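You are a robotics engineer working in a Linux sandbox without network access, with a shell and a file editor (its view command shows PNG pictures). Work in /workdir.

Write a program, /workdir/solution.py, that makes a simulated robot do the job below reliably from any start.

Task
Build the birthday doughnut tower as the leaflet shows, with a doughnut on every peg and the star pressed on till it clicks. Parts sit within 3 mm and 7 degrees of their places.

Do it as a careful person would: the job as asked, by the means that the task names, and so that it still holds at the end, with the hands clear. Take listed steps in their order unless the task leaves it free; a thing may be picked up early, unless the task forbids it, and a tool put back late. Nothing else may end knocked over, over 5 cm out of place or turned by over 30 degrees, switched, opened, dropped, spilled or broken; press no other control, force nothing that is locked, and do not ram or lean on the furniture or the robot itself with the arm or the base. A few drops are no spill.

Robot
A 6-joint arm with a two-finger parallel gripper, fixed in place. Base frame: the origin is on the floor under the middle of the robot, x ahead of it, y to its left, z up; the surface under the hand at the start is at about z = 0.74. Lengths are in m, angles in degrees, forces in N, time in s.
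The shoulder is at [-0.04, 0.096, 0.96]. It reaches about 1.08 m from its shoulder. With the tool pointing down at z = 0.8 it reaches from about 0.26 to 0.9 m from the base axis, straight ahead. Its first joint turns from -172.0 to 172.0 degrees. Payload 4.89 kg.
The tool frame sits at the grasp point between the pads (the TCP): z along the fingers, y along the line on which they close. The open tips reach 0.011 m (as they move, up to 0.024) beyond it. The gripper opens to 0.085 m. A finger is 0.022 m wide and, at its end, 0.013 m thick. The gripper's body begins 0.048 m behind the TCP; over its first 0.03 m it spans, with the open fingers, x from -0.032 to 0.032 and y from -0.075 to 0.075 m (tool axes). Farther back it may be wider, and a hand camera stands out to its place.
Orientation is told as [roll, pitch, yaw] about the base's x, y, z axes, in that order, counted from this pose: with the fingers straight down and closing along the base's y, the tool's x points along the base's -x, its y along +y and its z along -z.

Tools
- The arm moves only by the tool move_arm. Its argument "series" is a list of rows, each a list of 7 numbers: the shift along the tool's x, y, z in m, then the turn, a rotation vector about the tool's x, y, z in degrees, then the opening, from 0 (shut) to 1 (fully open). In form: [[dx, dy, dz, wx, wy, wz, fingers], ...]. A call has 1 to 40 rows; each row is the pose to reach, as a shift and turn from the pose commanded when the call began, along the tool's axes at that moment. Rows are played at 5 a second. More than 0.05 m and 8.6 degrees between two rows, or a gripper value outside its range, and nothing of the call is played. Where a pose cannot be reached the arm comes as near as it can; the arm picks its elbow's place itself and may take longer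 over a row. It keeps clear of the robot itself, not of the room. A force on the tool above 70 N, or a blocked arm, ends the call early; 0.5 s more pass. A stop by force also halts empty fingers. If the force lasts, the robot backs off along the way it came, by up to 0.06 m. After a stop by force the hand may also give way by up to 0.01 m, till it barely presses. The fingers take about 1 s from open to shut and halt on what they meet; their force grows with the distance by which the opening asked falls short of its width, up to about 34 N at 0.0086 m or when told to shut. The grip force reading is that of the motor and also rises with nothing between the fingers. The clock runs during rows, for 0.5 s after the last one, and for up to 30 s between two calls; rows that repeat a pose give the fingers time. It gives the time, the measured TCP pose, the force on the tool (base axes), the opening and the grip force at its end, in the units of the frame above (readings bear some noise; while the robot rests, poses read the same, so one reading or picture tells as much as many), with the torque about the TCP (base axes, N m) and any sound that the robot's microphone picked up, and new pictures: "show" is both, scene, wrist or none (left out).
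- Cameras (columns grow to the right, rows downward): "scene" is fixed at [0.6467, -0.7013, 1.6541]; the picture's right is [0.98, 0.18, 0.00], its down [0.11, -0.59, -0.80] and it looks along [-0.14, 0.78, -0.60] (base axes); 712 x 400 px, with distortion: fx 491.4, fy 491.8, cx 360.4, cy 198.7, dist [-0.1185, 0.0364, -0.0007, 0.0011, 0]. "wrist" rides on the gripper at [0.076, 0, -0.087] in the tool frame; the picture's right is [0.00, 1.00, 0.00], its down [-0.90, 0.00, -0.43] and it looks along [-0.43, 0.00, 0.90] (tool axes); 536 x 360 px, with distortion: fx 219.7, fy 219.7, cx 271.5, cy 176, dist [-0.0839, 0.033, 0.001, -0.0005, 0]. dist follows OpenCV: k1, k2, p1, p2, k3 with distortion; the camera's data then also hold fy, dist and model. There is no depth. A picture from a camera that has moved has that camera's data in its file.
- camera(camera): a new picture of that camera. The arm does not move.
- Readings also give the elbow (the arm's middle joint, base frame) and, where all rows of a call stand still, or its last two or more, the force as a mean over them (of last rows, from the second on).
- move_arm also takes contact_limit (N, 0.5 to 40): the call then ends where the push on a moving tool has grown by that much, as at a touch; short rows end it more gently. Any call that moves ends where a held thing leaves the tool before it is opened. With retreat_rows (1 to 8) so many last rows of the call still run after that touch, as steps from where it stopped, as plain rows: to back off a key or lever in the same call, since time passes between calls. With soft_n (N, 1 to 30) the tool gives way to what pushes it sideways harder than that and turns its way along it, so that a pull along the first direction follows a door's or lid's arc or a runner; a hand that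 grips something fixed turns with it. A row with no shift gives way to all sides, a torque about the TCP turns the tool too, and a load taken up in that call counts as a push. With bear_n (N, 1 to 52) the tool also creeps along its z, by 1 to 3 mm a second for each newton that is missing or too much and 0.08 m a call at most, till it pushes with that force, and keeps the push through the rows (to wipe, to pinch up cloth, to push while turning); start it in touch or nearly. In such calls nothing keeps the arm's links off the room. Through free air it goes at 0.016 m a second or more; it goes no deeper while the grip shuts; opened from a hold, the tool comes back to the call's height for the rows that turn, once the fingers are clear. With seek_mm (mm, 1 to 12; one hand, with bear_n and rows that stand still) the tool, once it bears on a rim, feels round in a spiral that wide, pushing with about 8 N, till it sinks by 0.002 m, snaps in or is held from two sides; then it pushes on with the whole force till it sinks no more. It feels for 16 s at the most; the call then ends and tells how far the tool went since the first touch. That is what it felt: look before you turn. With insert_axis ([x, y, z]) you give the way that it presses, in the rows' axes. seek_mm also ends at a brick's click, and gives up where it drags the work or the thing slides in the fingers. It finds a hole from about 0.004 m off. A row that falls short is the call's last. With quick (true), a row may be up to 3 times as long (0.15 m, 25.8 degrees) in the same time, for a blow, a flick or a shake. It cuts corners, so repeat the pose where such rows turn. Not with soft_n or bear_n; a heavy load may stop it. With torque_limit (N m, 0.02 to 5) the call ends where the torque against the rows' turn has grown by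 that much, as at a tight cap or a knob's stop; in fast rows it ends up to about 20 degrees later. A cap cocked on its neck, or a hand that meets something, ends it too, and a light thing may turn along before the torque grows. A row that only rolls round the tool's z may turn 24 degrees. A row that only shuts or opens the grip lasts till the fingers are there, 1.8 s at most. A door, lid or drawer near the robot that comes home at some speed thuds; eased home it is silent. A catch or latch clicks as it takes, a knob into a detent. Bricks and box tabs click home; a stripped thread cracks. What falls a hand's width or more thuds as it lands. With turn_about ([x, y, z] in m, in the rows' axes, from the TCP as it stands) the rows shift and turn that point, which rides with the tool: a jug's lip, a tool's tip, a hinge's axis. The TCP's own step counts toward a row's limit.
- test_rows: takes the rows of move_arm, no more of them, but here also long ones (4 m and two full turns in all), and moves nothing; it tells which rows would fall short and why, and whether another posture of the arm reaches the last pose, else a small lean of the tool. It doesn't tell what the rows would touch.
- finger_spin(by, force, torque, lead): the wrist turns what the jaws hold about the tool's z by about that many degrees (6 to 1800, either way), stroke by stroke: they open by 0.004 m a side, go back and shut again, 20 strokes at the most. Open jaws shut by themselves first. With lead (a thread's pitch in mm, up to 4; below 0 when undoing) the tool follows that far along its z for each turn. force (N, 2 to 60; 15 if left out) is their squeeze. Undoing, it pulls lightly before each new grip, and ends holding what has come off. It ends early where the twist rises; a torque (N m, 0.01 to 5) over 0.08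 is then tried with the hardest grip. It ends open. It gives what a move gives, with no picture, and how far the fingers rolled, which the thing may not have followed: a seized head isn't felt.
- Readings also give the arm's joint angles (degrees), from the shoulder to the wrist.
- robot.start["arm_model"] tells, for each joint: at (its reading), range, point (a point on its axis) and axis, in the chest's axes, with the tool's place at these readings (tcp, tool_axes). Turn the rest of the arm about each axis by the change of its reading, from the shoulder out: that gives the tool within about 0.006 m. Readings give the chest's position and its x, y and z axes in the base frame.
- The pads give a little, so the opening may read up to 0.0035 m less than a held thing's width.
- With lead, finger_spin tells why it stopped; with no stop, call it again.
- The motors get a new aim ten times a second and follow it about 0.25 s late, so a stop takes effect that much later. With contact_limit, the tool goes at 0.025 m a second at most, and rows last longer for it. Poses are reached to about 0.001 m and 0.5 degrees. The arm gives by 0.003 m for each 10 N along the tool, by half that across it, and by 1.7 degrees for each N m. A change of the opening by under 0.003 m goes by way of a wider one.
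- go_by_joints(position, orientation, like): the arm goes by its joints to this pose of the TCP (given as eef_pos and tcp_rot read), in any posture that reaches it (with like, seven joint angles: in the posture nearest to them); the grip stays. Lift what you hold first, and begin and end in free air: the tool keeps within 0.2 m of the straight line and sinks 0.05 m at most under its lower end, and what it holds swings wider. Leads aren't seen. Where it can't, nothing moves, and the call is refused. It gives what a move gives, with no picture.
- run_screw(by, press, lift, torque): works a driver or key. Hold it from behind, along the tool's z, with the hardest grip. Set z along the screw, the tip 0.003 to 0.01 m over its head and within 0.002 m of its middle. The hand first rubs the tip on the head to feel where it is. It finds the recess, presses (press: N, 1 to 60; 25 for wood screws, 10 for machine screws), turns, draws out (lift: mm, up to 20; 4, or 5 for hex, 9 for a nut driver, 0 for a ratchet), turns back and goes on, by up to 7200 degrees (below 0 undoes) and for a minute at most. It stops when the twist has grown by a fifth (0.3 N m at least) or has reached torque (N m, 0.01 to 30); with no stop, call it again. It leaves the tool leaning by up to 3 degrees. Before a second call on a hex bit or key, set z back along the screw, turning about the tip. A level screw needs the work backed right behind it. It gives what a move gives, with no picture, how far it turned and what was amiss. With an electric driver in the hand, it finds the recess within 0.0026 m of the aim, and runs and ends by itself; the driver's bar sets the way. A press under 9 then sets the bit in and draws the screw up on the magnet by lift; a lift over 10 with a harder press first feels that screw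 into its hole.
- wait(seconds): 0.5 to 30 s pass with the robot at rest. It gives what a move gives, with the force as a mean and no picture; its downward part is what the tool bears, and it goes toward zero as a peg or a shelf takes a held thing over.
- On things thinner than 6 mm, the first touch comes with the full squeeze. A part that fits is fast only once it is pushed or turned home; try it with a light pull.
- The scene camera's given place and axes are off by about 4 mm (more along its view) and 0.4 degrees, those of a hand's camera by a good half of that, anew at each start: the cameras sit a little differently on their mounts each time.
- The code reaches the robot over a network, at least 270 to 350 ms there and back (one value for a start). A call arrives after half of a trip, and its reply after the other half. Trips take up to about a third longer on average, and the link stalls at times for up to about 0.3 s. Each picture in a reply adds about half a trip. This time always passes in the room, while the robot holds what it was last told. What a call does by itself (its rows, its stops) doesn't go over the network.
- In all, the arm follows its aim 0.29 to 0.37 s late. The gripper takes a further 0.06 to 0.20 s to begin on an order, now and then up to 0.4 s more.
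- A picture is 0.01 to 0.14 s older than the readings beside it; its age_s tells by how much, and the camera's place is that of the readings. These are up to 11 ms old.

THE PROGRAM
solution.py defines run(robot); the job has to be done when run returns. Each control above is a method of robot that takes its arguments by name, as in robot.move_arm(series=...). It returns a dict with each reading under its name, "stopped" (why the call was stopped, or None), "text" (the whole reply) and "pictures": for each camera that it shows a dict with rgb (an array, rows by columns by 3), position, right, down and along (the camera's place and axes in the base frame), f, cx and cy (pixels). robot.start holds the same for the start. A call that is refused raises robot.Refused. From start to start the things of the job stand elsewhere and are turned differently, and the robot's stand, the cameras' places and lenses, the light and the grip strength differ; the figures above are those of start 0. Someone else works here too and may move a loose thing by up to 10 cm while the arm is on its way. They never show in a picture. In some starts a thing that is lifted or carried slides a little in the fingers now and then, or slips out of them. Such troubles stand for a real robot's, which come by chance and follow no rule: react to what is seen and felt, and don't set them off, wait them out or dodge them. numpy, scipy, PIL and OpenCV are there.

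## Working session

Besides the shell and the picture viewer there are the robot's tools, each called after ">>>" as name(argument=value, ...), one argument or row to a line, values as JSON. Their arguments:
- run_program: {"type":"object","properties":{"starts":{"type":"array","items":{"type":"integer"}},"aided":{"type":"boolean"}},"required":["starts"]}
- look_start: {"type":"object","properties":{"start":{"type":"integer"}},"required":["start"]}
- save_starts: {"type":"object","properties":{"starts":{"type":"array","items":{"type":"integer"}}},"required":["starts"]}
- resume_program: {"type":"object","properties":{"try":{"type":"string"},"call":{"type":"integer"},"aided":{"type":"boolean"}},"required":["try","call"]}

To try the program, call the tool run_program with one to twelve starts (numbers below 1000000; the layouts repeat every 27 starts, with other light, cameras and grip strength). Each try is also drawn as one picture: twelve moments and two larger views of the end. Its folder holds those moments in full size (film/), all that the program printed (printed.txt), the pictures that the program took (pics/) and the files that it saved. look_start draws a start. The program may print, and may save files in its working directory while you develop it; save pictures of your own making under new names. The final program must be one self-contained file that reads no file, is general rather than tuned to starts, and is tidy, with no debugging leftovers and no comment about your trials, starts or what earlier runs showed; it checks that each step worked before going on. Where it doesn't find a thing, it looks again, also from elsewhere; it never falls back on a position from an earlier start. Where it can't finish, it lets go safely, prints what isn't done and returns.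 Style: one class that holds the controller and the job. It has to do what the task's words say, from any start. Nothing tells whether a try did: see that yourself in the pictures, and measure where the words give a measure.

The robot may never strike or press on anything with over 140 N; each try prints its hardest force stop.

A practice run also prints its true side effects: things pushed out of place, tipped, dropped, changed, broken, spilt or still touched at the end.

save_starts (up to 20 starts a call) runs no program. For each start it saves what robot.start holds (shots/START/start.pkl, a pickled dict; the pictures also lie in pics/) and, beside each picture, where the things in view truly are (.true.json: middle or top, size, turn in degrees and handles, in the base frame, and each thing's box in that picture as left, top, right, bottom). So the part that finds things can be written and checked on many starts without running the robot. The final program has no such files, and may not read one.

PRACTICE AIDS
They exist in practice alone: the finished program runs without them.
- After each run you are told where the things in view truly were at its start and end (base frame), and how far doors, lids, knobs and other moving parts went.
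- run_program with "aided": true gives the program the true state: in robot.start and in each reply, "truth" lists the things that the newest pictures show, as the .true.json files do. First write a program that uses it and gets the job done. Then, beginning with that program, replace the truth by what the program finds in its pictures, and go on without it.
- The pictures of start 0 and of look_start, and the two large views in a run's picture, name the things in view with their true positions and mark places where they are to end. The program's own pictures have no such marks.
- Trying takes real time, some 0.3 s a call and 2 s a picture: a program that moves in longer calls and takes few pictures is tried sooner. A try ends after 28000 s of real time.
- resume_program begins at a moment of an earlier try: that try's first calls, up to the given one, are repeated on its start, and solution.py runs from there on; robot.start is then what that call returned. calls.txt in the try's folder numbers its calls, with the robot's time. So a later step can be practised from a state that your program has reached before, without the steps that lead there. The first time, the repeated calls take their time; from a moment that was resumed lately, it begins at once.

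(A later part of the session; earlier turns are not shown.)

>>> run_program(
  starts=[0,27,54,81,108],
  aided=true,
)

```text
start 0: the program ran to its end; ended at 246 s after 112 calls; force stops 0; side effects: none; picture: runs/009_start0/film.png
truly, at the start (base frame, m): round tower base middle [0.402, 0.399, 0.758], turned 50.0 degrees; long pillar middle [0.563, 0.484, 0.783], turned -82.0 degrees; middle plate middle [0.667, 0.309, 0.762], turned -145.0 degrees; short pillar middle [0.524, 0.519, 0.761], turned 168.0 degrees; top plate middle [0.656, 0.058, 0.779], turned -118.0 degrees; chocolate doughnut middle [-0.013, 0.821, 0.751], turned 104.0 degrees; chocolate doughnut middle [0.194, 0.602, 0.755], turned 93.0 degrees; chocolate doughnut middle [0.356, 0.893, 0.751], turned 59.0 degrees; chocolate doughnut middle [0.351, 0.654, 0.755], turned -150.0 degrees; chocolate doughnut middle [0.32, 0.808, 0.751], turned -118.0 degrees; chocolate doughnut middle [0.258, 0.934, 0.751], turned -56.0 degrees; chocolate doughnut middle [0.09, 0.706, 0.755], turned -13.0 degrees; chocolate doughnut middle [0.247, 0.654, 0.755], turned -55.0 degrees; pink doughnut middle [0.037, 0.654, 0.755], turned 135.0 degrees; pink doughnut middle [0.247, 0.549, 0.755], turned 146.0 degrees; pink doughnut middle [0.194, 0.706, 0.755], turned -108.0 degrees
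truly, at the end (base frame, m): round tower base middle [0.402, 0.399, 0.758], turned 50.0 degrees; middle plate middle [0.401, 0.399, 0.821], turned -130.0 degrees; short pillar middle [0.575, 0.472, 0.761], turned 168.0 degrees; top plate middle [0.402, 0.4, 0.869], turned -41.0 degrees; chocolate doughnut middle [-0.013, 0.821, 0.751], turned 104.0 degrees; chocolate doughnut middle [0.195, 0.601, 0.755], turned 92.0 degrees; chocolate doughnut middle [0.356, 0.893, 0.751], turned 59.0 degrees; chocolate doughnut middle [0.351, 0.654, 0.755], turned -150.0 degrees; chocolate doughnut middle [0.32, 0.808, 0.751], turned -118.0 degrees; chocolate doughnut middle [0.258, 0.934, 0.751], turned -56.0 degrees; chocolate doughnut middle [0.087, 0.709, 0.755], turned -13.0 degrees; chocolate doughnut middle [0.247, 0.654, 0.755], turned -55.0 degrees; pink doughnut middle [0.037, 0.654, 0.755], turned 135.0 degrees; pink doughnut middle [0.247, 0.549, 0.755], turned 146.0 degrees; pink doughnut middle [0.194, 0.706, 0.755], turned -108.0 degrees; pink doughnut middle [0.096, 0.573, 0.755], turned -60.0 degrees

105 pull [401.5 399.4 964. ] 230.5 e [0.4 0.7 0.3] [0.1 0.1 0.2] F [-0.25, -0.08, -0.07] T [-0.03, 0.01, 0.02] 0.0061 33.0  
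106 pull [401.5 399.4 965. ] 232.1 e [ 0.4  0.6 -0.7] [0.1 0.1 0.2] F [-0.11, -0.15, -0.18] T [0.03, 0.0, -0.04] 0.0061 33.3  
107 pull [401.5 399.4 966. ] 233.6 e [ 0.6  0.6 -0.2] [0.1 0.1 0.2] F [0.13, 0.0, -0.04] T [0.0, -0.06, -0.01] 0.0061 33.1  
108 pull [401.5 399.4 967. ] 235.2 e [0.2 0.6 0. ] [0.1 0.1 0.2] F [0.22, -0.06, -0.14] T [-0.01, 0.04, -0.02] 0.0061 33.6  
109 open [401.5 399.4 967. ] 236.8 e [0.2 0.6 0. ] [0.1 0.1 0.2] F [-0.13, 0.06, 0.05] T [-0.02, 0.02, 0.01] 0.0302 0.1  
110  [ 401.5  399.4 1037. ] 238.3 e [ 0.7  2.5 -0.9] [0.1 0.1 0.2] F [-0.9, 0.3, -0.7] T [-0.02, 0.0, 0.03] 0.0302 0.0  
111  [ 336.5  334.4 1043.8] 240.9 e [-0.9  2.4 -0.5] [-0.2 -0.1 -0.2] F [-0.38, -0.11, 0.4] T [0.02, 0.0, 0.03] 0.0302 0.1  
112  [ 352.7  448.2 1057.9] 246.0 e [ 1.   1.4 -1.1] [-0.1  0.1 -0.1] F [-0.45, 0.01, 0.12] T [0.03, -0.03, -0.01] 0.0302 0.0

start 27: the program ran to its end; ended at 250 s after 112 calls; force stops 0; side effects: none; picture: runs/009_start27/film.png
truly, at the start (base frame, m): round tower base middle [0.402, 0.399, 0.758], turned 50.0 degrees; long pillar middle [0.563, 0.484, 0.783], turned -82.0 degrees; middle plate middle [0.667, 0.309, 0.762], turned -145.0 degrees; short pillar middle [0.524, 0.519, 0.761], turned 168.0 degrees; top plate middle [0.656, 0.058, 0.779], turned -118.0 degrees; chocolate doughnut middle [-0.013, 0.821, 0.751], turned 104.0 degrees; chocolate doughnut middle [0.194, 0.602, 0.755], turned 93.0 degrees; chocolate doughnut middle [0.356, 0.893, 0.751], turned 59.0 degrees; chocolate doughnut middle [0.351, 0.654, 0.755], turned -150.0 degrees; chocolate doughnut middle [0.32, 0.808, 0.751], turned -118.0 degrees; chocolate doughnut middle [0.258, 0.934, 0.751], turned -56.0 degrees;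 chocolate doughnut middle [0.09, 0.706, 0.755], turned -13.0 degrees; chocolate doughnut middle [0.247, 0.654, 0.755], turned -55.0 degrees; pink doughnut middle [0.037, 0.654, 0.755], turned 135.0 degrees; pink doughnut middle [0.247, 0.549, 0.755], turned 146.0 degrees; pink doughnut middle [0.194, 0.706, 0.755], turned -108.0 degrees
truly, at the end (base frame, m): round tower base middle [0.402, 0.399, 0.758], turned 50.0 degrees; middle plate middle [0.401, 0.399, 0.821], turned -129.0 degrees; short pillar middle [0.469, 0.594, 0.761], turned 161.0 degrees; top plate middle [0.402, 0.398, 0.88], turned 24.0 degrees; chocolate doughnut middle [-0.013, 0.821, 0.751], turned 104.0 degrees; chocolate doughnut middle [0.196, 0.6, 0.755], turned 92.0 degrees; chocolate doughnut middle [0.356, 0.893, 0.751], turned 59.0 degrees; chocolate doughnut middle [0.351, 0.654, 0.755], turned -150.0 degrees; chocolate doughnut middle [0.32, 0.808, 0.751], turned -118.0 degrees; chocolate doughnut middle [0.258, 0.934, 0.751], turned -56.0 degrees; chocolate doughnut middle [0.087, 0.709, 0.755], turned -13.0 degrees; chocolate doughnut middle [0.247, 0.654, 0.755], turned -55.0 degrees; pink doughnut middle [0.037, 0.654, 0.755], turned 135.0 degrees; pink doughnut middle [0.247, 0.549, 0.755], turned 146.0 degrees; pink doughnut middle [0.194, 0.706, 0.755], turned -108.0 degrees; pink doughnut middle [0.096, 0.573, 0.755], turned -60.0 degrees
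1.5 399.4 964. ] 233.9 e [0.  0.5 0.3] [ 0.  -0.1 -0.1] F [0.7, 0.08, 0.59] T [-0.01, -0.07, -0.02] 0.0061 41.5  
106 pull [401.5 399.4 965. ] 235.6 e [ 0.   0.5 -0.8] [ 0.  -0.1 -0.1] F [0.46, 0.27, 0.25] T [0.04, -0.1, 0.01] 0.0061 41.4  
107 pull [401.5 399.4 966. ] 237.2 e [ 0.2  0.7 -0.8] [-0.1 -0.1 -0.1] F [0.35, 0.21, -0.87] T [0.01, -0.06, -0.02] 0.0061 41.9  
108 pull [401.5 399.4 967. ] 238.8 e [ 0.8  0.8 -1.6] [-0.1 -0.1 -0.1] F [-0.1, -0.27, -0.78] T [-0.01, 0.0, -0.03] 0.0061 40.9  
109 open [401.5 399.4 967. ] 240.6 e [ 0.8  0.9 -1.6] [-0.1 -0.1 -0.1] F [0.13, -0.26, -0.3] T [-0.02, -0.04, 0.04] 0.03 0.1  
110  [ 401.5  399.4 1037. ] 242.2 e [-0.4  2.5  0.4] [-0.1 -0.1 -0.1] F [-0.5, 0.1, 0.3] T [0.02, 0.0, -0.01] 0.03 0.1  
111  [ 336.5  334.4 1043.8] 244.7 e [ 0.6 -0.7 -1.4] [-0.2 -0.2  0. ] F [-0.27, 0.03, 0.24] T [0.02, 0.02, -0.01] 0.03 0.0  
112  [ 352.7  448.2 1057.9] 249.9 e [ 1.2  0.1 -1.3] [-0.1 -0.1  0.4] F [0.11, 0.31, 0.21] T [-0.01, 0.02, -0.01] 0.03 0.2

start 54: the program ran to its end; ended at 262 s after 115 calls; force stops 0; side effects: none; picture: runs/009_start54/film.png
truly, at the start (base frame, m): round tower base middle [0.402, 0.399, 0.758], turned 50.0 degrees; long pillar middle [0.563, 0.484, 0.783], turned -82.0 degrees; middle plate middle [0.667, 0.309, 0.762], turned -145.0 degrees; short pillar middle [0.524, 0.519, 0.761], turned 168.0 degrees; top plate middle [0.656, 0.058, 0.779], turned -118.0 degrees; chocolate doughnut middle [-0.013, 0.821, 0.751], turned 104.0 degrees; chocolate doughnut middle [0.194, 0.602, 0.755], turned 93.0 degrees; chocolate doughnut middle [0.356, 0.893, 0.751], turned 59.0 degrees; chocolate doughnut middle [0.351, 0.654, 0.755], turned -150.0 degrees; chocolate doughnut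 middle [0.32, 0.808, 0.751], turned -118.0 degrees; chocolate doughnut middle [0.258, 0.934, 0.751], turned -56.0 degrees; chocolate doughnut middle [0.09, 0.706, 0.755], turned -13.0 degrees; chocolate doughnut middle [0.247, 0.654, 0.755], turned -55.0 degrees; pink doughnut middle [0.037, 0.654, 0.755], turned 135.0 degrees; pink doughnut middle [0.247, 0.549, 0.755], turned 146.0 degrees; pink doughnut middle [0.194, 0.706, 0.755], turned -108.0 degrees
truly, at the end (base frame, m): round tower base middle [0.402, 0.399, 0.758], turned 50.0 degrees; middle plate middle [0.402, 0.4, 0.821], turned -130.0 degrees; short pillar middle [0.403, 0.399, 0.851], turned 143.0 degrees; top plate middle [0.403, 0.399, 0.899], turned -33.0 degrees; chocolate doughnut middle [-0.013, 0.821, 0.751], turned 104.0 degrees; chocolate doughnut middle [0.196, 0.6, 0.755], turned 92.0 degrees; chocolate doughnut middle [0.356, 0.893, 0.751], turned 59.0 degrees; chocolate doughnut middle [0.351, 0.654, 0.755], turned -150.0 degrees; chocolate doughnut middle [0.32, 0.808, 0.751], turned -118.0 degrees; chocolate doughnut middle [0.258, 0.934, 0.751], turned -56.0 degrees; chocolate doughnut middle [0.088, 0.709, 0.755], turned -12.0 degrees; chocolate doughnut middle [0.247, 0.654, 0.755], turned -55.0 degrees; pink doughnut middle [0.037, 0.654, 0.755], turned 135.0 degrees; pink doughnut middle [0.247, 0.549, 0.755], turned 146.0 degrees; pink doughnut middle [0.194, 0.706, 0.755], turned -108.0 degrees; pink doughnut middle [0.096, 0.573, 0.755], turned -60.0 degrees
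03.1 399.4 974.3] 245.2 e [0.5 0.2 8.4] [ 0.2 -0.4 -0. ] F [-0.64, 0.15, 18.14] T [-0.01, 0.06, -0.01] 0.0061 25.1  
109 pull [403.1 399.4 975.3] 246.8 e [0.3 0.5 7.4] [ 0.2 -0.4 -0. ] F [-0.48, -0.41, 16.47] T [0.01, 0.0, -0.01] 0.0061 25.1  
110 pull [403.1 399.4 976.3] 248.6 e [0.9 0.7 6.8] [ 0.1 -0.3  0. ] F [-0.64, -0.71, 14.45] T [-0.01, 0.02, -0.02] 0.0061 25.2  
111 pull [403.1 399.4 977.3] 250.2 e [0.7 0.1 5.6] [ 0.2 -0.3 -0. ] F [-0.26, -0.19, 11.81] T [0.05, 0.01, 0.0] 0.0061 25.6  
112 open [403.1 399.4 977.3] 252.3 e [0.6 0.1 5.7] [ 0.3 -0.4 -0. ] F [-0.1, -0.27, 0.16] T [-0.05, 0.01, -0.02] 0.0301 0.1  
113  [ 403.1  399.4 1047.3] 254.0 e [-0.4  0.   1.2] [-0.1 -0.2  0. ] F [0.5, 0.1, -0.3] T [0.0, -0.01, -0.04] 0.0301 0.1  
114  [ 336.5  334.4 1043.8] 256.7 e [-0.6  0.4  0.4] [-0.3 -0.5  0.3] F [-0.46, -0.5, 0.59] T [-0.01, 0.03, 0.03] 0.0301 0.1  
115  [ 352.7  448.2 1057.9] 261.9 e [0.1 0.1 0.1] [ 0.1 -0.4  0.4] F [-0.02, 0.04, 0.33] T [-0.01, 0.0, 0.04] 0.0301 0.0

start 81: the program ran to its end; ended at 250 s after 124 calls; force stops 0; side effects: none; picture: runs/009_start81/film.png
truly, at the start (base frame, m): round tower base middle [0.402, 0.399, 0.758], turned 50.0 degrees; long pillar middle [0.563, 0.484, 0.783], turned -82.0 degrees; middle plate middle [0.667, 0.309, 0.762], turned -145.0 degrees; short pillar middle [0.524, 0.519, 0.761], turned 168.0 degrees; top plate middle [0.656, 0.058, 0.779], turned -118.0 degrees; chocolate doughnut middle [-0.013, 0.821, 0.751], turned 104.0 degrees; chocolate doughnut middle [0.194, 0.602, 0.755], turned 93.0 degrees; chocolate doughnut middle [0.356, 0.893, 0.751], turned 59.0 degrees; chocolate doughnut middle [0.351, 0.654, 0.755], turned -150.0 degrees; chocolate doughnut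 middle [0.32, 0.808, 0.751], turned -118.0 degrees; chocolate doughnut middle [0.258, 0.934, 0.751], turned -56.0 degrees; chocolate doughnut middle [0.09, 0.706, 0.755], turned -13.0 degrees; chocolate doughnut middle [0.247, 0.654, 0.755], turned -55.0 degrees; pink doughnut middle [0.037, 0.654, 0.755], turned 135.0 degrees; pink doughnut middle [0.247, 0.549, 0.755], turned 146.0 degrees; pink doughnut middle [0.194, 0.706, 0.755], turned -108.0 degrees
truly, at the end (base frame, m): round tower base middle [0.402, 0.399, 0.758], turned 50.0 degrees; middle plate middle [0.402, 0.4, 0.821], turned -130.0 degrees; short pillar middle [0.402, 0.4, 0.851], turned 142.0 degrees; top plate middle [0.402, 0.4, 0.899], turned -33.0 degrees; chocolate doughnut middle [-0.013, 0.821, 0.751], turned 104.0 degrees; chocolate doughnut middle [0.196, 0.6, 0.755], turned 92.0 degrees; chocolate doughnut middle [0.356, 0.893, 0.751], turned 59.0 degrees; chocolate doughnut middle [0.351, 0.654, 0.755], turned -150.0 degrees; chocolate doughnut middle [0.32, 0.808, 0.751], turned -118.0 degrees; chocolate doughnut middle [0.258, 0.934, 0.751], turned -56.0 degrees; chocolate doughnut middle [0.088, 0.708, 0.755], turned -13.0 degrees; chocolate doughnut middle [0.247, 0.654, 0.755], turned -55.0 degrees; pink doughnut middle [0.037, 0.654, 0.755], turned 135.0 degrees; pink doughnut middle [0.247, 0.549, 0.755], turned 146.0 degrees; pink doughnut middle [0.194, 0.706, 0.755], turned -108.0 degrees; pink doughnut middle [0.096, 0.573, 0.755], turned -60.0 degrees
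.8 973.3] 234.5 e [0.1 0.2 8.8] [ 0.1 -0.2 -0. ] F [-0.73, -0.59, 18.59] T [-0.08, 0.1, 0.03] 0.0062 41.8  
118 pull [401.6 399.8 974.3] 236.0 e [0.  0.2 7.8] [ 0.  -0.3  0. ] F [-0.16, -0.16, 16.15] T [-0.13, 0.04, 0.0] 0.0062 42.3  
119 pull [401.6 399.8 975.3] 237.4 e [-0.1  0.1  6.8] [ 0.  -0.3  0. ] F [-0.02, -0.27, 14.36] T [-0.04, 0.01, -0.01] 0.0062 42.0  
120 pull [401.6 399.8 976.3] 238.9 e [0.4 0.4 5.8] [ 0.  -0.1  0. ] F [-0.51, -0.24, 11.96] T [-0.11, 0.06, 0.02] 0.0062 42.0  
121 open [401.6 399.8 976.3] 240.8 e [0.4 0.4 5.9] [-0.1 -0.1  0. ] F [0.06, -0.01, 0.12] T [0.03, 0.0, -0.02] 0.0301 0.0  
122  [ 401.6  399.8 1046.3] 242.3 e [ 0.  -1.1 -1.1] [-0.1 -0.1  0. ] F [0.4, 1.4, 0.3] T [-0.01, 0.04, 0.0] 0.0301 0.1  
123  [ 336.5  334.4 1043.8] 244.8 e [-1.1  0.3  0.3] [-0.  -0.2 -0.3] F [-0.29, -0.49, 0.24] T [-0.01, -0.01, -0.01] 0.0301 0.0  
124  [ 352.7  448.2 1057.9] 249.9 e [-0.  -0.7  0.3] [-0.1 -0.  -0.2] F [-0.09, -0.51, 0.3] T [0.02, -0.04, -0.05] 0.0301 0.1

start 108: the program ran to its end; ended at 258 s after 112 calls; force stops 0; side effects: none; picture: runs/009_start108/film.png
truly, at the start (base frame, m): round tower base middle [0.402, 0.399, 0.758], turned 50.0 degrees; long pillar middle [0.563, 0.484, 0.783], turned -82.0 degrees; middle plate middle [0.667, 0.309, 0.762], turned -145.0 degrees; short pillar middle [0.524, 0.519, 0.761], turned 168.0 degrees; top plate middle [0.656, 0.058, 0.779], turned -118.0 degrees; chocolate doughnut middle [-0.013, 0.821, 0.751], turned 104.0 degrees; chocolate doughnut middle [0.194, 0.602, 0.755], turned 93.0 degrees; chocolate doughnut middle [0.356, 0.893, 0.751], turned 59.0 degrees; chocolate doughnut middle [0.351, 0.654, 0.755], turned -150.0 degrees; chocolate doughnut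 middle [0.32, 0.808, 0.751], turned -118.0 degrees; chocolate doughnut middle [0.258, 0.934, 0.751], turned -56.0 degrees; chocolate doughnut middle [0.09, 0.706, 0.755], turned -13.0 degrees; chocolate doughnut middle [0.247, 0.654, 0.755], turned -55.0 degrees; pink doughnut middle [0.037, 0.654, 0.755], turned 135.0 degrees; pink doughnut middle [0.247, 0.549, 0.755], turned 146.0 degrees; pink doughnut middle [0.194, 0.706, 0.755], turned -108.0 degrees
truly, at the end (base frame, m): round tower base middle [0.402, 0.399, 0.758], turned 50.0 degrees; middle plate middle [0.402, 0.4, 0.821], turned -130.0 degrees; short pillar middle [0.402, 0.4, 0.851], turned 141.0 degrees; top plate middle [0.402, 0.4, 0.899], turned -36.0 degrees; chocolate doughnut middle [-0.013, 0.821, 0.751], turned 104.0 degrees; chocolate doughnut middle [0.196, 0.6, 0.755], turned 91.0 degrees; chocolate doughnut middle [0.356, 0.893, 0.751], turned 59.0 degrees; chocolate doughnut middle [0.351, 0.654, 0.755], turned -150.0 degrees; chocolate doughnut middle [0.32, 0.808, 0.751], turned -118.0 degrees; chocolate doughnut middle [0.258, 0.934, 0.751], turned -56.0 degrees; chocolate doughnut middle [0.088, 0.708, 0.755], turned -13.0 degrees; chocolate doughnut middle [0.247, 0.654, 0.755], turned -55.0 degrees; pink doughnut middle [0.037, 0.654, 0.755], turned 135.0 degrees; pink doughnut middle [0.247, 0.549, 0.755], turned 146.0 degrees; pink doughnut middle [0.194, 0.706, 0.755], turned -108.0 degrees; pink doughnut middle [0.096, 0.573, 0.755], turned -60.0 degrees
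 399.3 974.4] 240.8 e [0.9 0.4 8.8] [ 0.  -0.1  0. ] F [-0.93, -0.64, 18.94] T [-0.09, 0.1, -0.05] 0.0058 33.8  
106 pull [401.3 399.3 975.4] 242.4 e [0.9 0.4 7.8] [ 0.1 -0.2  0. ] F [-0.71, -0.62, 18.71] T [-0.08, 0.07, 0.01] 0.0058 34.2  
107 pull [401.3 399.3 976.4] 244.1 e [0.7 0.2 6.7] [ 0.1 -0.2  0. ] F [-0.29, -0.07, 14.35] T [-0.04, 0.0, -0.03] 0.0058 34.4  
108 pull [401.3 399.3 977.4] 245.9 e [0.7 0.2 5.7] [ 0.1 -0.2  0. ] F [-0.21, -0.04, 13.84] T [-0.06, 0.02, 0.01] 0.0058 33.9  
109 open [401.3 399.3 977.4] 248.0 e [0.7 0.2 5.8] [ 0.  -0.1  0. ] F [0.0, 0.42, 0.24] T [0.0, 0.01, -0.03] 0.0298 0.0  
110  [ 401.3  399.3 1047.4] 249.7 e [-0.2 -0.1 -0.2] [ 0.  -0.1  0. ] F [0.6, -0.1, -0.3] T [0.01, -0.01, -0.01] 0.0298 0.0  
111  [ 336.5  334.4 1043.8] 252.4 e [-1.4 -0.3 -1.4] [-0.2 -0.2  0. ] F [-0.38, -0.22, 0.08] T [-0.03, 0.01, -0.02] 0.0298 0.0  
112  [ 352.7  448.2 1057.9] 257.6 e [-0.2 -0.1  0.3] [ 0.  -0.3  0.1] F [0.2, -0.12, 0.07] T [0.0, -0.01, 0.01] 0.0298 0.1
```

```bash
cd /workdir; f(){ grep -E "^[0-9]+ [a-z]" runs/009_start$1/printed.txt | sed -E "s/ +/ /g; s/\[ /[/g; s/stopped in row.*(as the tool got|measured one) \{/STOP {/; s/'stopped in row.*//; s/ T \[[^]]*\]//" ; }; for s in 0 27; do echo == $s; f $s | grep -E " (shut|lifted|down|down2|cage) " | head -14 | cut -c1-170; done; echo == 54; f 54 | grep -E " (down|press|try|push|back)|heard" | cut -c1-190; echo == 81;  f 81 | grep -E " (try)|heard" | cut -c1-190; echo == 108; f 108 | grep -E " (try)|heard" | cut -c1-190
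```

```text
== 0
6 shut [562.6 484.4 785. ] 10.7 e [-0.6 -0.9 -0.2] [0. -0.1 -0. ] F [-0.01, -0.14, 0.13] 0.0239 33.2 
7 lifted [562.6 484.4 930. ] 13.7 e [-0.7 -0.6 1. ] [0.1 -0.1 0. ] F [-0.18, 0.0, -0.18] 0.0239 34.0 
11 down [401.5 399.4 798. ] 21.9 e [0.5 -0.9 13.2] [-0. 0.1 -0.1] F [-0.5, -1.6, -0.7] 0.0239 33.8 STOP {
19 shut [666.5 309.5 781. ] 37.5 e [-0.5 1.9 1.7] [-0.1 -0.3 0.2] F [0.1, 0.03, 0.29] 0.0299 33.9 
20 lifted [666.5 309.5 930. ] 40.4 e [0.4 0.8 1.4] [-0.2 -0.3 0.2] F [-0.05, 0.29, -1.01] 0.0299 33.6 
24 down [401.5 399.4 837. ] 50.8 e [-0.2 0.6 4.7] [-0.1 -0.4 -0. ] F [-0.8, -0.6, 1.0] 0.0299 33.8 STOP {
32 shut [523.8 519.7 775. ] 66.2 e [-0.9 1.3 0.6] [0. 0.1 0.1] F [-0.09, 0.09, -0.01] 0.0 24.1 
33 lifted [523.8 519.7 930. ] 69.2 e [-0.4 1.6 -2.2] [0. 0.1 0.1] F [-0.25, -0.22, 0.25] 0.0 24.4 
37 down [401.5 399.4 862. ] 77.3 e [-0.1 -0.5 4.8] [-0.1 0.2 0.1] F [-0.1, 0.4, 0.9] 0.0 23.6 STOP {
45 shut [656. 58.5 798. ] 93.9 e [1.3 0.5 0.4] [0. -0.4 0.1] F [0.2, -0.15, 0.18] 0.0106 34.5 
46 lifted [656. 58.5 960. ] 97.1 e [-1.8 0.3 0.8] [0. -0.4 0.1] F [0.03, 0.59, -0.23] 0.0106 33.4 
49 down [401.5 399.4 918. ] 107.0 e [-0.2 -0.2 -0.3] [0. -0.4 -0.1] F [-0.17, 0.02, -0.56] 0.0106 32.8 
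51 cage [401.5 399.4 918. ] 110.5 e [-0.2 -0.2 -0.3] [0. -0.4 -0.1] F [-0.03, -0.05, 0.02] 0.0141 0.0 
52 shut [401.5 399.4 918. ] 112.2 e [-0.2 -0.2 -0.3] [0. -0.4 -0.1] F [0.18, -0.12, -0.1] 0.0102 34.0 
== 27
6 shut [562.6 484.4 785. ] 11.3 e [0.2 1.4 -0.3] [-0.2 -0.1 -0.1] F [-0.06, -0.12, -0.09] 0.0238 42.1 
7 lifted [562.6 484.4 930. ] 14.3 e [-1.4 -1.1 -1.2] [-0.2 -0.1 -0.1] F [-0.14, -0.2, -0.1] 0.0238 41.7 
11 down [403.5 399.4 798. ] 22.7 e [-0.4 -0.3 13. ] [0. 0. -0.1] F [-1.2, -0.5, 0.5] 0.0238 41.3 STOP {
19 shut [666.5 309.5 781. ] 39.1 e [1. -0.2 0.3] [0.1 -0.2 0.1] F [-0.18, 0.21, 0.05] 0.03 42.0 
20 lifted [666.5 309.5 930. ] 42.1 e [1. 0.7 0.9] [0.1 -0. 0.1] F [-0.17, -0.19, -1.08] 0.03 41.5 
24 down [401.5 399.4 837. ] 52.6 e [0.7 0.2 3.1] [0. 0. 0.] F [-0.65, -0.43, 4.2] 0.03 41.4 STOP {
32 shut [523.8 519.7 775. ] 67.5 e [-1.1 -1.6 1.1] [-0.1 -0.1 0. ] F [0.14, -0.12, -0.18] 0.0 34.0 
33 lifted [523.8 519.7 930. ] 70.6 e [-1.6 1.2 -0.9] [-0. -0.1 -0. ] F [-0.17, -0.36, 0.24] 0.0 34.0 
37 down [401.5 399.4 862. ] 79.0 e [0.7 -0.2 4.7] [-0.2 0.1 -0. ] F [-0.6, -0.2, 0.1] 0.0 31.9 STOP {
45 shut [656. 58.5 798. ] 95.8 e [0.9 0.7 -0.7] [0.1 -0. 0.3] F [-0.08, 0.04, -0.02] 0.0105 42.4 
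46 lifted [656. 58.5 960. ] 99.0 e [2.4 1.9 -1. ] [0.1 -0. 0.3] F [-0.36, 0.11, -0.22] 0.0105 42.0 
49 down [401.5 399.4 918. ] 109.2 e [0.1 0.5 -1.3] [0.3 0.1 -0.1] F [-0.03, -0.01, -0.63] 0.0105 42.4 
51 cage [401.5 399.4 918. ] 112.9 e [0.3 0.6 -1.1] [-0.1 -0. -0.1] F [0.17, -0.01, -0.26] 0.0141 0.1 
52 shut [401.5 399.4 918. ] 114.6 e [0.3 0.6 -1.3] [-0.1 -0. -0.1] F [0.13, -0.1, -0.03] 0.0097 41.4 
== 54
11 down [401.5 399.4 798. ] 23.9 e [-0.5 -0.3 15. ] [0.2 0.1 -0.3] F [0.2, -0.5, -0.2] 0.024 25.4 STOP {
12 press [401. 399.1 803. ] 26.6 e [0. -0.7 1.4] [-0.4 -0.1 0.4] F [-1.03, -4.09, 3.75] 0.024 25.8 
24 down [401.5 401.4 837. ] 54.7 e [0.8 0.5 4.7] [-0.1 -0.3 0.4] F [-0.1, -1.0, -0.8] 0.0299 26.4 STOP {
25 press [402.3 401.9 831.7] 57.3 e [0.5 -0.1 9.5] [-0.1 -0.1 -0. ] F [-2.1, -2.53, 20.11] 0.0299 26.0 STOP {
37 down [401.5 399.4 862. ] 82.6 e [0.1 0.2 3.3] [0. 0. -0.2] F [0.61, 0.81, 6.58] 0.0242 25.3 STOP {
38 press [401.6 399.6 855.3] 84.9 e [0.5 0.2 10. ] [0.1 -0.1 -0. ] F [-0.7, 0.8, 1.6] 0.0242 25.9 STOP {
49 down [401.5 399.4 918. ] 111.6 e [0.6 0.9 11.1] [-0.2 -0. 0. ] F [-0.1, -0.4, 0.6] 0.0103 26.0 STOP {
53 try 14 [401.5 399.4 916. ] 117.8 e [0.4 0.6 12.6] [-0.2 -0. 0.3] F [0.0, 0.5, 0.3] 0.0103 25.9 STOP {
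56 try 8 [401.5 399.4 916. ] 123.6 e [0.4 -0.5 2.6] [0.4 0. 0. ] F [0.2, -0.3, 1.4] 0.0103 26.5 STOP {
57 press [401.9 398.9 908.6] 126.0 e [1. 0.9 9.9] [0.1 -0.1 0. ] F [-1.42, -0.81, 20.92] 0.0103 25.9 STOP {
70 down [401.5 399.4 900. ] 159.8 e [0.4 0.4 2.3] [0.1 0.2 0.2] F [-0.1, 0.1, 0.0] 0.055 19.3 STOP {
82 down [401.5 399.4 923. ] 192.6 e [0.2 0.2 2.9] [0.1 0.2 0.2] F [-0.1, 0.1, 0.3] 0.0553 15.4 STOP {
94 down [403. 399.4 973. ] 221.6 e [0.1 0. 10.3] [-0. 0.3 -0.2] F [-0.1, 0.7, -0.9] 0.0061 25.7 STOP {'heard': 'snap', 
95 push [403.1 399.4 982.3] 223.3 e [0. 0. 0.9] [0. -0.1 0. ] F [0.03, -0.01, 1.66] 0.0061 25.0 
96 push [403.1 399.4 981.3] 225.0 e [0. 0. 1.9] [0. -0.1 0. ] F [-0.12, -0.08, 2.54] 0.0061 25.7 
97 push [403.1 399.4 980.3] 226.7 e [0. 0. 2.9] [0. -0.1 0. ] F [-0.48, -0.2, 4.98] 0.0061 24.6 
98 push [403.1 399.4 979.3] 228.3 e [0.1 0. 3.8] [0. -0.1 0. ] F [-0.5, -0.64, 7.21] 0.0061 25.3 
99 push [403.1 399.4 978.3] 230.0 e [0.3 0.1 4.8] [0. -0.1 0. ] F [-0.78, -0.48, 9.63] 0.0061 25.5 
100 push [403.1 399.4 977.3] 231.7 e [0.5 0.2 5.8] [0. -0.1 0. ] F [-1.02, -0.73, 11.84] 0.0061 25.3 
101 push [403.1 399.4 976.3] 233.3 e [0.7 0.3 6.7] [-0.1 -0.1 0. ] F [-1.5, -0.77, 14.09] 0.0061 24.8 
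102 push [403.1 399.4 975.3] 235.1 e [0.6 0.4 7.7] [0. -0.1 0. ] F [-1.07, -1.21, 16.65] 0.0061 25.1 
103 push [403.1 399.4 974.3] 236.7 e [1. 0.4 8.6] [-0.1 -0.1 0. ] F [-1.49, -1.42, 18.74] 0.0061 25.2 
104 push [403.1 399.4 973.3] 238.4 e [0.6 0.5 9.6] [-0.1 -0.2 0. ] F [-0.86, -1.23, 20.9] 0.0061 25.2 
105 push [403.1 399.4 972.3] 240.1 e [1.2 0.9 10.3] [0. -0.3 0. ] F [-1.41, -1.29, 23.4] 0.0061 25.3 
106 push [403.1 399.4 971.3] 241.8 e [0.9 0.9 11.3] [0.1 -0.3 0. ] F [-1.1, -0.88, 25.6] 0.0061 25.1 
107 back [403.1 399.4 973.3] 243.5 e [0.7 0.9 9.3] [0.2 -0.4 -0. ] F [-1.15, -0.85, 21.12] 0.0061 26.2 
== 81
53 try 32 [401.5 399.4 916. ] 106.9 e [0.3 0.3 12.8] [-0.1 0. 0.5] F [-0.5, -0.2, -0.3] 0.0104 43.4 STOP {
56 try 26 [401.5 399.4 916. ] 111.0 e [0.3 0.3 12.3] [0.4 0.2 -0.3] F [-0.2, -0.3, -0.1] 0.0104 42.4 STOP {
59 try 20 [401.5 399.4 916. ] 115.2 e [0.4 0.6 11.9] [-0.2 -0. -0.1] F [1.0, 0.0, 0.0] 0.0104 42.5 STOP {
62 try 14 [401.5 399.4 916. ] 119.3 e [0.6 0.5 11.4] [-0.2 -0.1 0.1] F [0.7, -0.5, 0.7] 0.0104 43.2 STOP {
65 try 8 [401.5 399.4 916. ] 124.2 e [-0.4 0. 1.7] [0.2 -0. -0.1] F [0.4, -0.5, -0.4] 0.0104 42.5 STOP {
103 down [401.5 399.4 973. ] 213.6 e [0.1 0.4 9.3] [-0. 0.1 0.2] F [0.0, 0.6, -0.3] 0.0062 42.1 STOP {'heard': 'snap', 
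== 108
53 try 4 [401.5 399.4 916. ] 119.0 e [0. -0.5 2.4] [0.3 0.1 0.3] F [0.1, 0.2, 1.6] 0.0103 35.4 STOP {
91 down [401.5 399.4 973. ] 217.3 e [-0.2 -0.1 10.4] [-0.1 0.2 -0.1] F [-0.4, 0.5, 0.5] 0.0058 33.8 STOP {'heard': 'snap', 
```

```bash
cd /workdir
mkdir -p src; cat > src/a_geometry.py <<'E'
"""Builds the birthday doughnut tower with one arm and the camera on its wrist.

Things are unions of convex solids. Their poses come from fitting the solids' outlines to the
pictures, and the same solids serve to plan grasps and paths. Poses are 4 x 4 matrices in the
base frame; a part's own frame has its origin under its foot and its z up along its axis.
"""
from functools import lru_cache
from itertools import product
from types import SimpleNamespace as Record

import cv2
import numpy as np
from scipy import ndimage
from scipy.spatial import ConvexHull
from scipy.spatial.transform import Rotation

MM = 0.001
TABLE_Z = 0.74
FULL_OPENING = 0.085
UP = np.array([0.0, 0.0, 1.0])
FINGERS_DOWN = np.diag([-1.0, 1.0, -1.0, 1.0])


# ---------------------------------------------------------------- geometry

def wrap(angle, period=360.0):
    return (angle + period / 2) % period - period / 2


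def shift(*offset):
    pose = np.eye(4)
    pose[:3, 3] = np.ravel(offset)
    return pose


def turn(*rotvec):
    """The pose of a rotation vector in degrees."""
    pose = np.eye(4)
    pose[:3, :3] = cv2.Rodrigues(np.radians(np.ravel(rotvec).astype(float)))[0]
    return pose


def rotvec_of(pose):
    return Rotation.from_matrix(pose[:3, :3]).as_rotvec(degrees=True)


def apply(pose, points):
    """Moves points (n, 3) by one pose, or by each of a stack of poses."""
    return points @ np.swapaxes(pose[..., :3, :3], -1, -2) + pose[..., None, :3, 3]


def heading(angle):
    return np.array([np.cos(np.radians(angle)), np.sin(np.radians(angle)), 0.0])


def swing_and_twist(pose):
    """Splits a rotation into a turn about z (twist) and then a lean of z (swing, a rotation vector)."""
    axis = np.cross(UP, pose[:3, 2])
    swing = axis / max(np.linalg.norm(axis), 1e-12) * tilt_of(pose)
    flat = turn(-swing) @ pose
    return swing, np.degrees(np.arctan2(flat[1, 0], flat[0, 0]))


def tilt_of(pose):
    return np.degrees(np.arccos(np.clip(pose[2, 2], -1, 1)))


def yaw_of(pose):
    return swing_and_twist(pose)[1]


def upright(pose):
    return shift(pose[:3, 3]) @ turn(0, 0, yaw_of(pose))


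def aim(yaw, tilt=0.0):
    """A tool that points down, its tips swung by tilt towards yaw; the camera rides behind."""
    return turn(0, 0, yaw) @ turn(0, -tilt, 0) @ FINGERS_DOWN


def ramp(value, low, high):
    return np.clip((value - low) / (high - low), 0, 1)


# ---------------------------------------------------------------- solids and parts

def solid(points, paint=None, hull=None):
    """A convex solid: its corners for drawing, and the planes of a plain hull for distances."""
    points = np.asarray(points, float)
    planes = ConvexHull(points if hull is None else hull).equations
    return Record(points=points, paint=paint, planes=np.unique(planes.round(6), axis=0))


def lathe(paint, sides, profile, at=(0, 0, 0)):
    """A round or square solid from (radius or half width, height) pairs in mm."""
    def rings(count, pairs):
        scale = 2 ** 0.5 if count == 4 else 1
        return np.array([heading(45 + 360 * k / count) * radius * scale + UP * z + at
                         for radius, z in pairs for k in range(count)]) * MM

    widest = max(radius for radius, _ in profile)
    hull = rings(min(sides, 24), [(widest, profile[0][1]), (widest, profile[-1][1])])
    return solid(rings(sides, profile), paint, hull)


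def block(xs, ys, zs):
    return np.array(list(product(xs, ys, zs)), float)


def pillar(body, spigot):
    return [lathe('gold', 4, [(11.4, 0), (11.4, body)]),
            lathe('gold', 4, [(5.8, body), (5.8, spigot - 4), (3.4, spigot)])]


def pegs(places, deck):
    return [lathe('gold', 12, [(4, deck), (4, deck + 15.5), (2, deck + 20)], at) for at in places]


def star_ray(angle):
    corners = [heading(90 + angle + side) * radius for side, radius in ((0, 25.5), (-36, 10.7), (36, 10.7), (0, 0))]
    return solid([[x * MM, y * MM, (46 + z) * MM] for x, z, _ in corners for y in (-2.8, 2.8)], 'red')


BASE_PEGS = [90 * heading(22.5 + 45 * k) for k in range(8)]
MIDDLE_PEGS = [53 * heading(45 + 90 * k) for k in range(4)]
DOUGHNUTS = ('chocolate', 'pink', 'white')
DOUGHNUT_PROFILE = [(21, 0), (25.5, 2.5), (27.5, 7), (27.8, 12), (26.5, 17), (23, 21), (18, 23)]
SOLIDS = {
    'base': [lathe('plate', 96, [(123.2, 0), (123.2, 16)]), lathe('gold', 4, [(5.8, 16), (5.8, 26), (3.2, 30)]),
             *pegs(BASE_PEGS, 16)],
    'long pillar': pillar(52, 87),
    'middle plate': [lathe('plate', 64, [(82.6, 0), (82.6, 6)]), lathe('plate', 24, [(15, 6), (15, 22)]),
                     *pegs(MIDDLE_PEGS, 6)],
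    'short pillar': pillar(30, 43),
    'top plate': [lathe('plate', 24, [(15, 0), (15, 14)]), lathe('plate', 48, [(33.7, 14), (33.7, 18)]),
                  lathe('gold', 16, [(5, 18), (5, 68)]), lathe('gold', 12, [(3, 68), (3, 77), (2.2, 79)])],
    'star': [lathe('red', 20, [(8.8, 0), (8.8, 18), (2.8, 23)]), lathe('red', 12, [(2.8, 23), (2.8, 40)]),
             *[star_ray(72 * k) for k in range(5)]],
    **{kind: [lathe(kind, 36, DOUGHNUT_PROFILE)] for kind in DOUGHNUTS},
}
CORNERS = {kind: np.vstack([piece.points for piece in pieces]) for kind, pieces in SOLIDS.items()}
# The height of each part's middle, as its colour shows it.
MIDDLE = {'base': 16, 'long pillar': 33, 'middle plate': 6, 'short pillar': 17, 'top plate': 44, 'star': 36,
          **dict.fromkeys(DOUGHNUTS, 11.5)}


def middle_of(kind, pose):
    return pose[:3, 3] + pose[:3, 2] * MIDDLE[kind] * MM


def lowest(kind, pose):
    return apply(pose, CORNERS[kind])[:, 2].min()
E
cat > t4.py <<'E'
import pickle,cv2,numpy as np
L4=pickle.load(open('runs/004_start0/log.pkl','rb'))
L=pickle.load(open('runs/007_start0/log.pkl','rb'))
T=[]
for o in L4[-4:]+[L[5],L[1]]:
    c=o['pictures']['wrist'];K=np.array([[c['f'],0,c['cx']],[0,c['fy'],c['cy']],[0,0,1]])
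    im=cv2.undistort(c['rgb'],K,c['dist'])[150:,:,::-1]
    im=((im/255.)**.6*255).astype(np.uint8);im=cv2.resize(im,None,fx=1.5,fy=1.5)
    print(o['width']);T.append(im)
cv2.imwrite('v/a.png',np.vstack([np.hstack(T[i:i+2]) for i in (0,2,4)]))
E
python t4.py; python -c "import cv2;print(cv2.__version__,cv2.SIFT_create)"
```

```text
0.0
0.026
0.06
0.0847
0.0551
0.0237
4.12.0 <built-in function SIFT_create>
```

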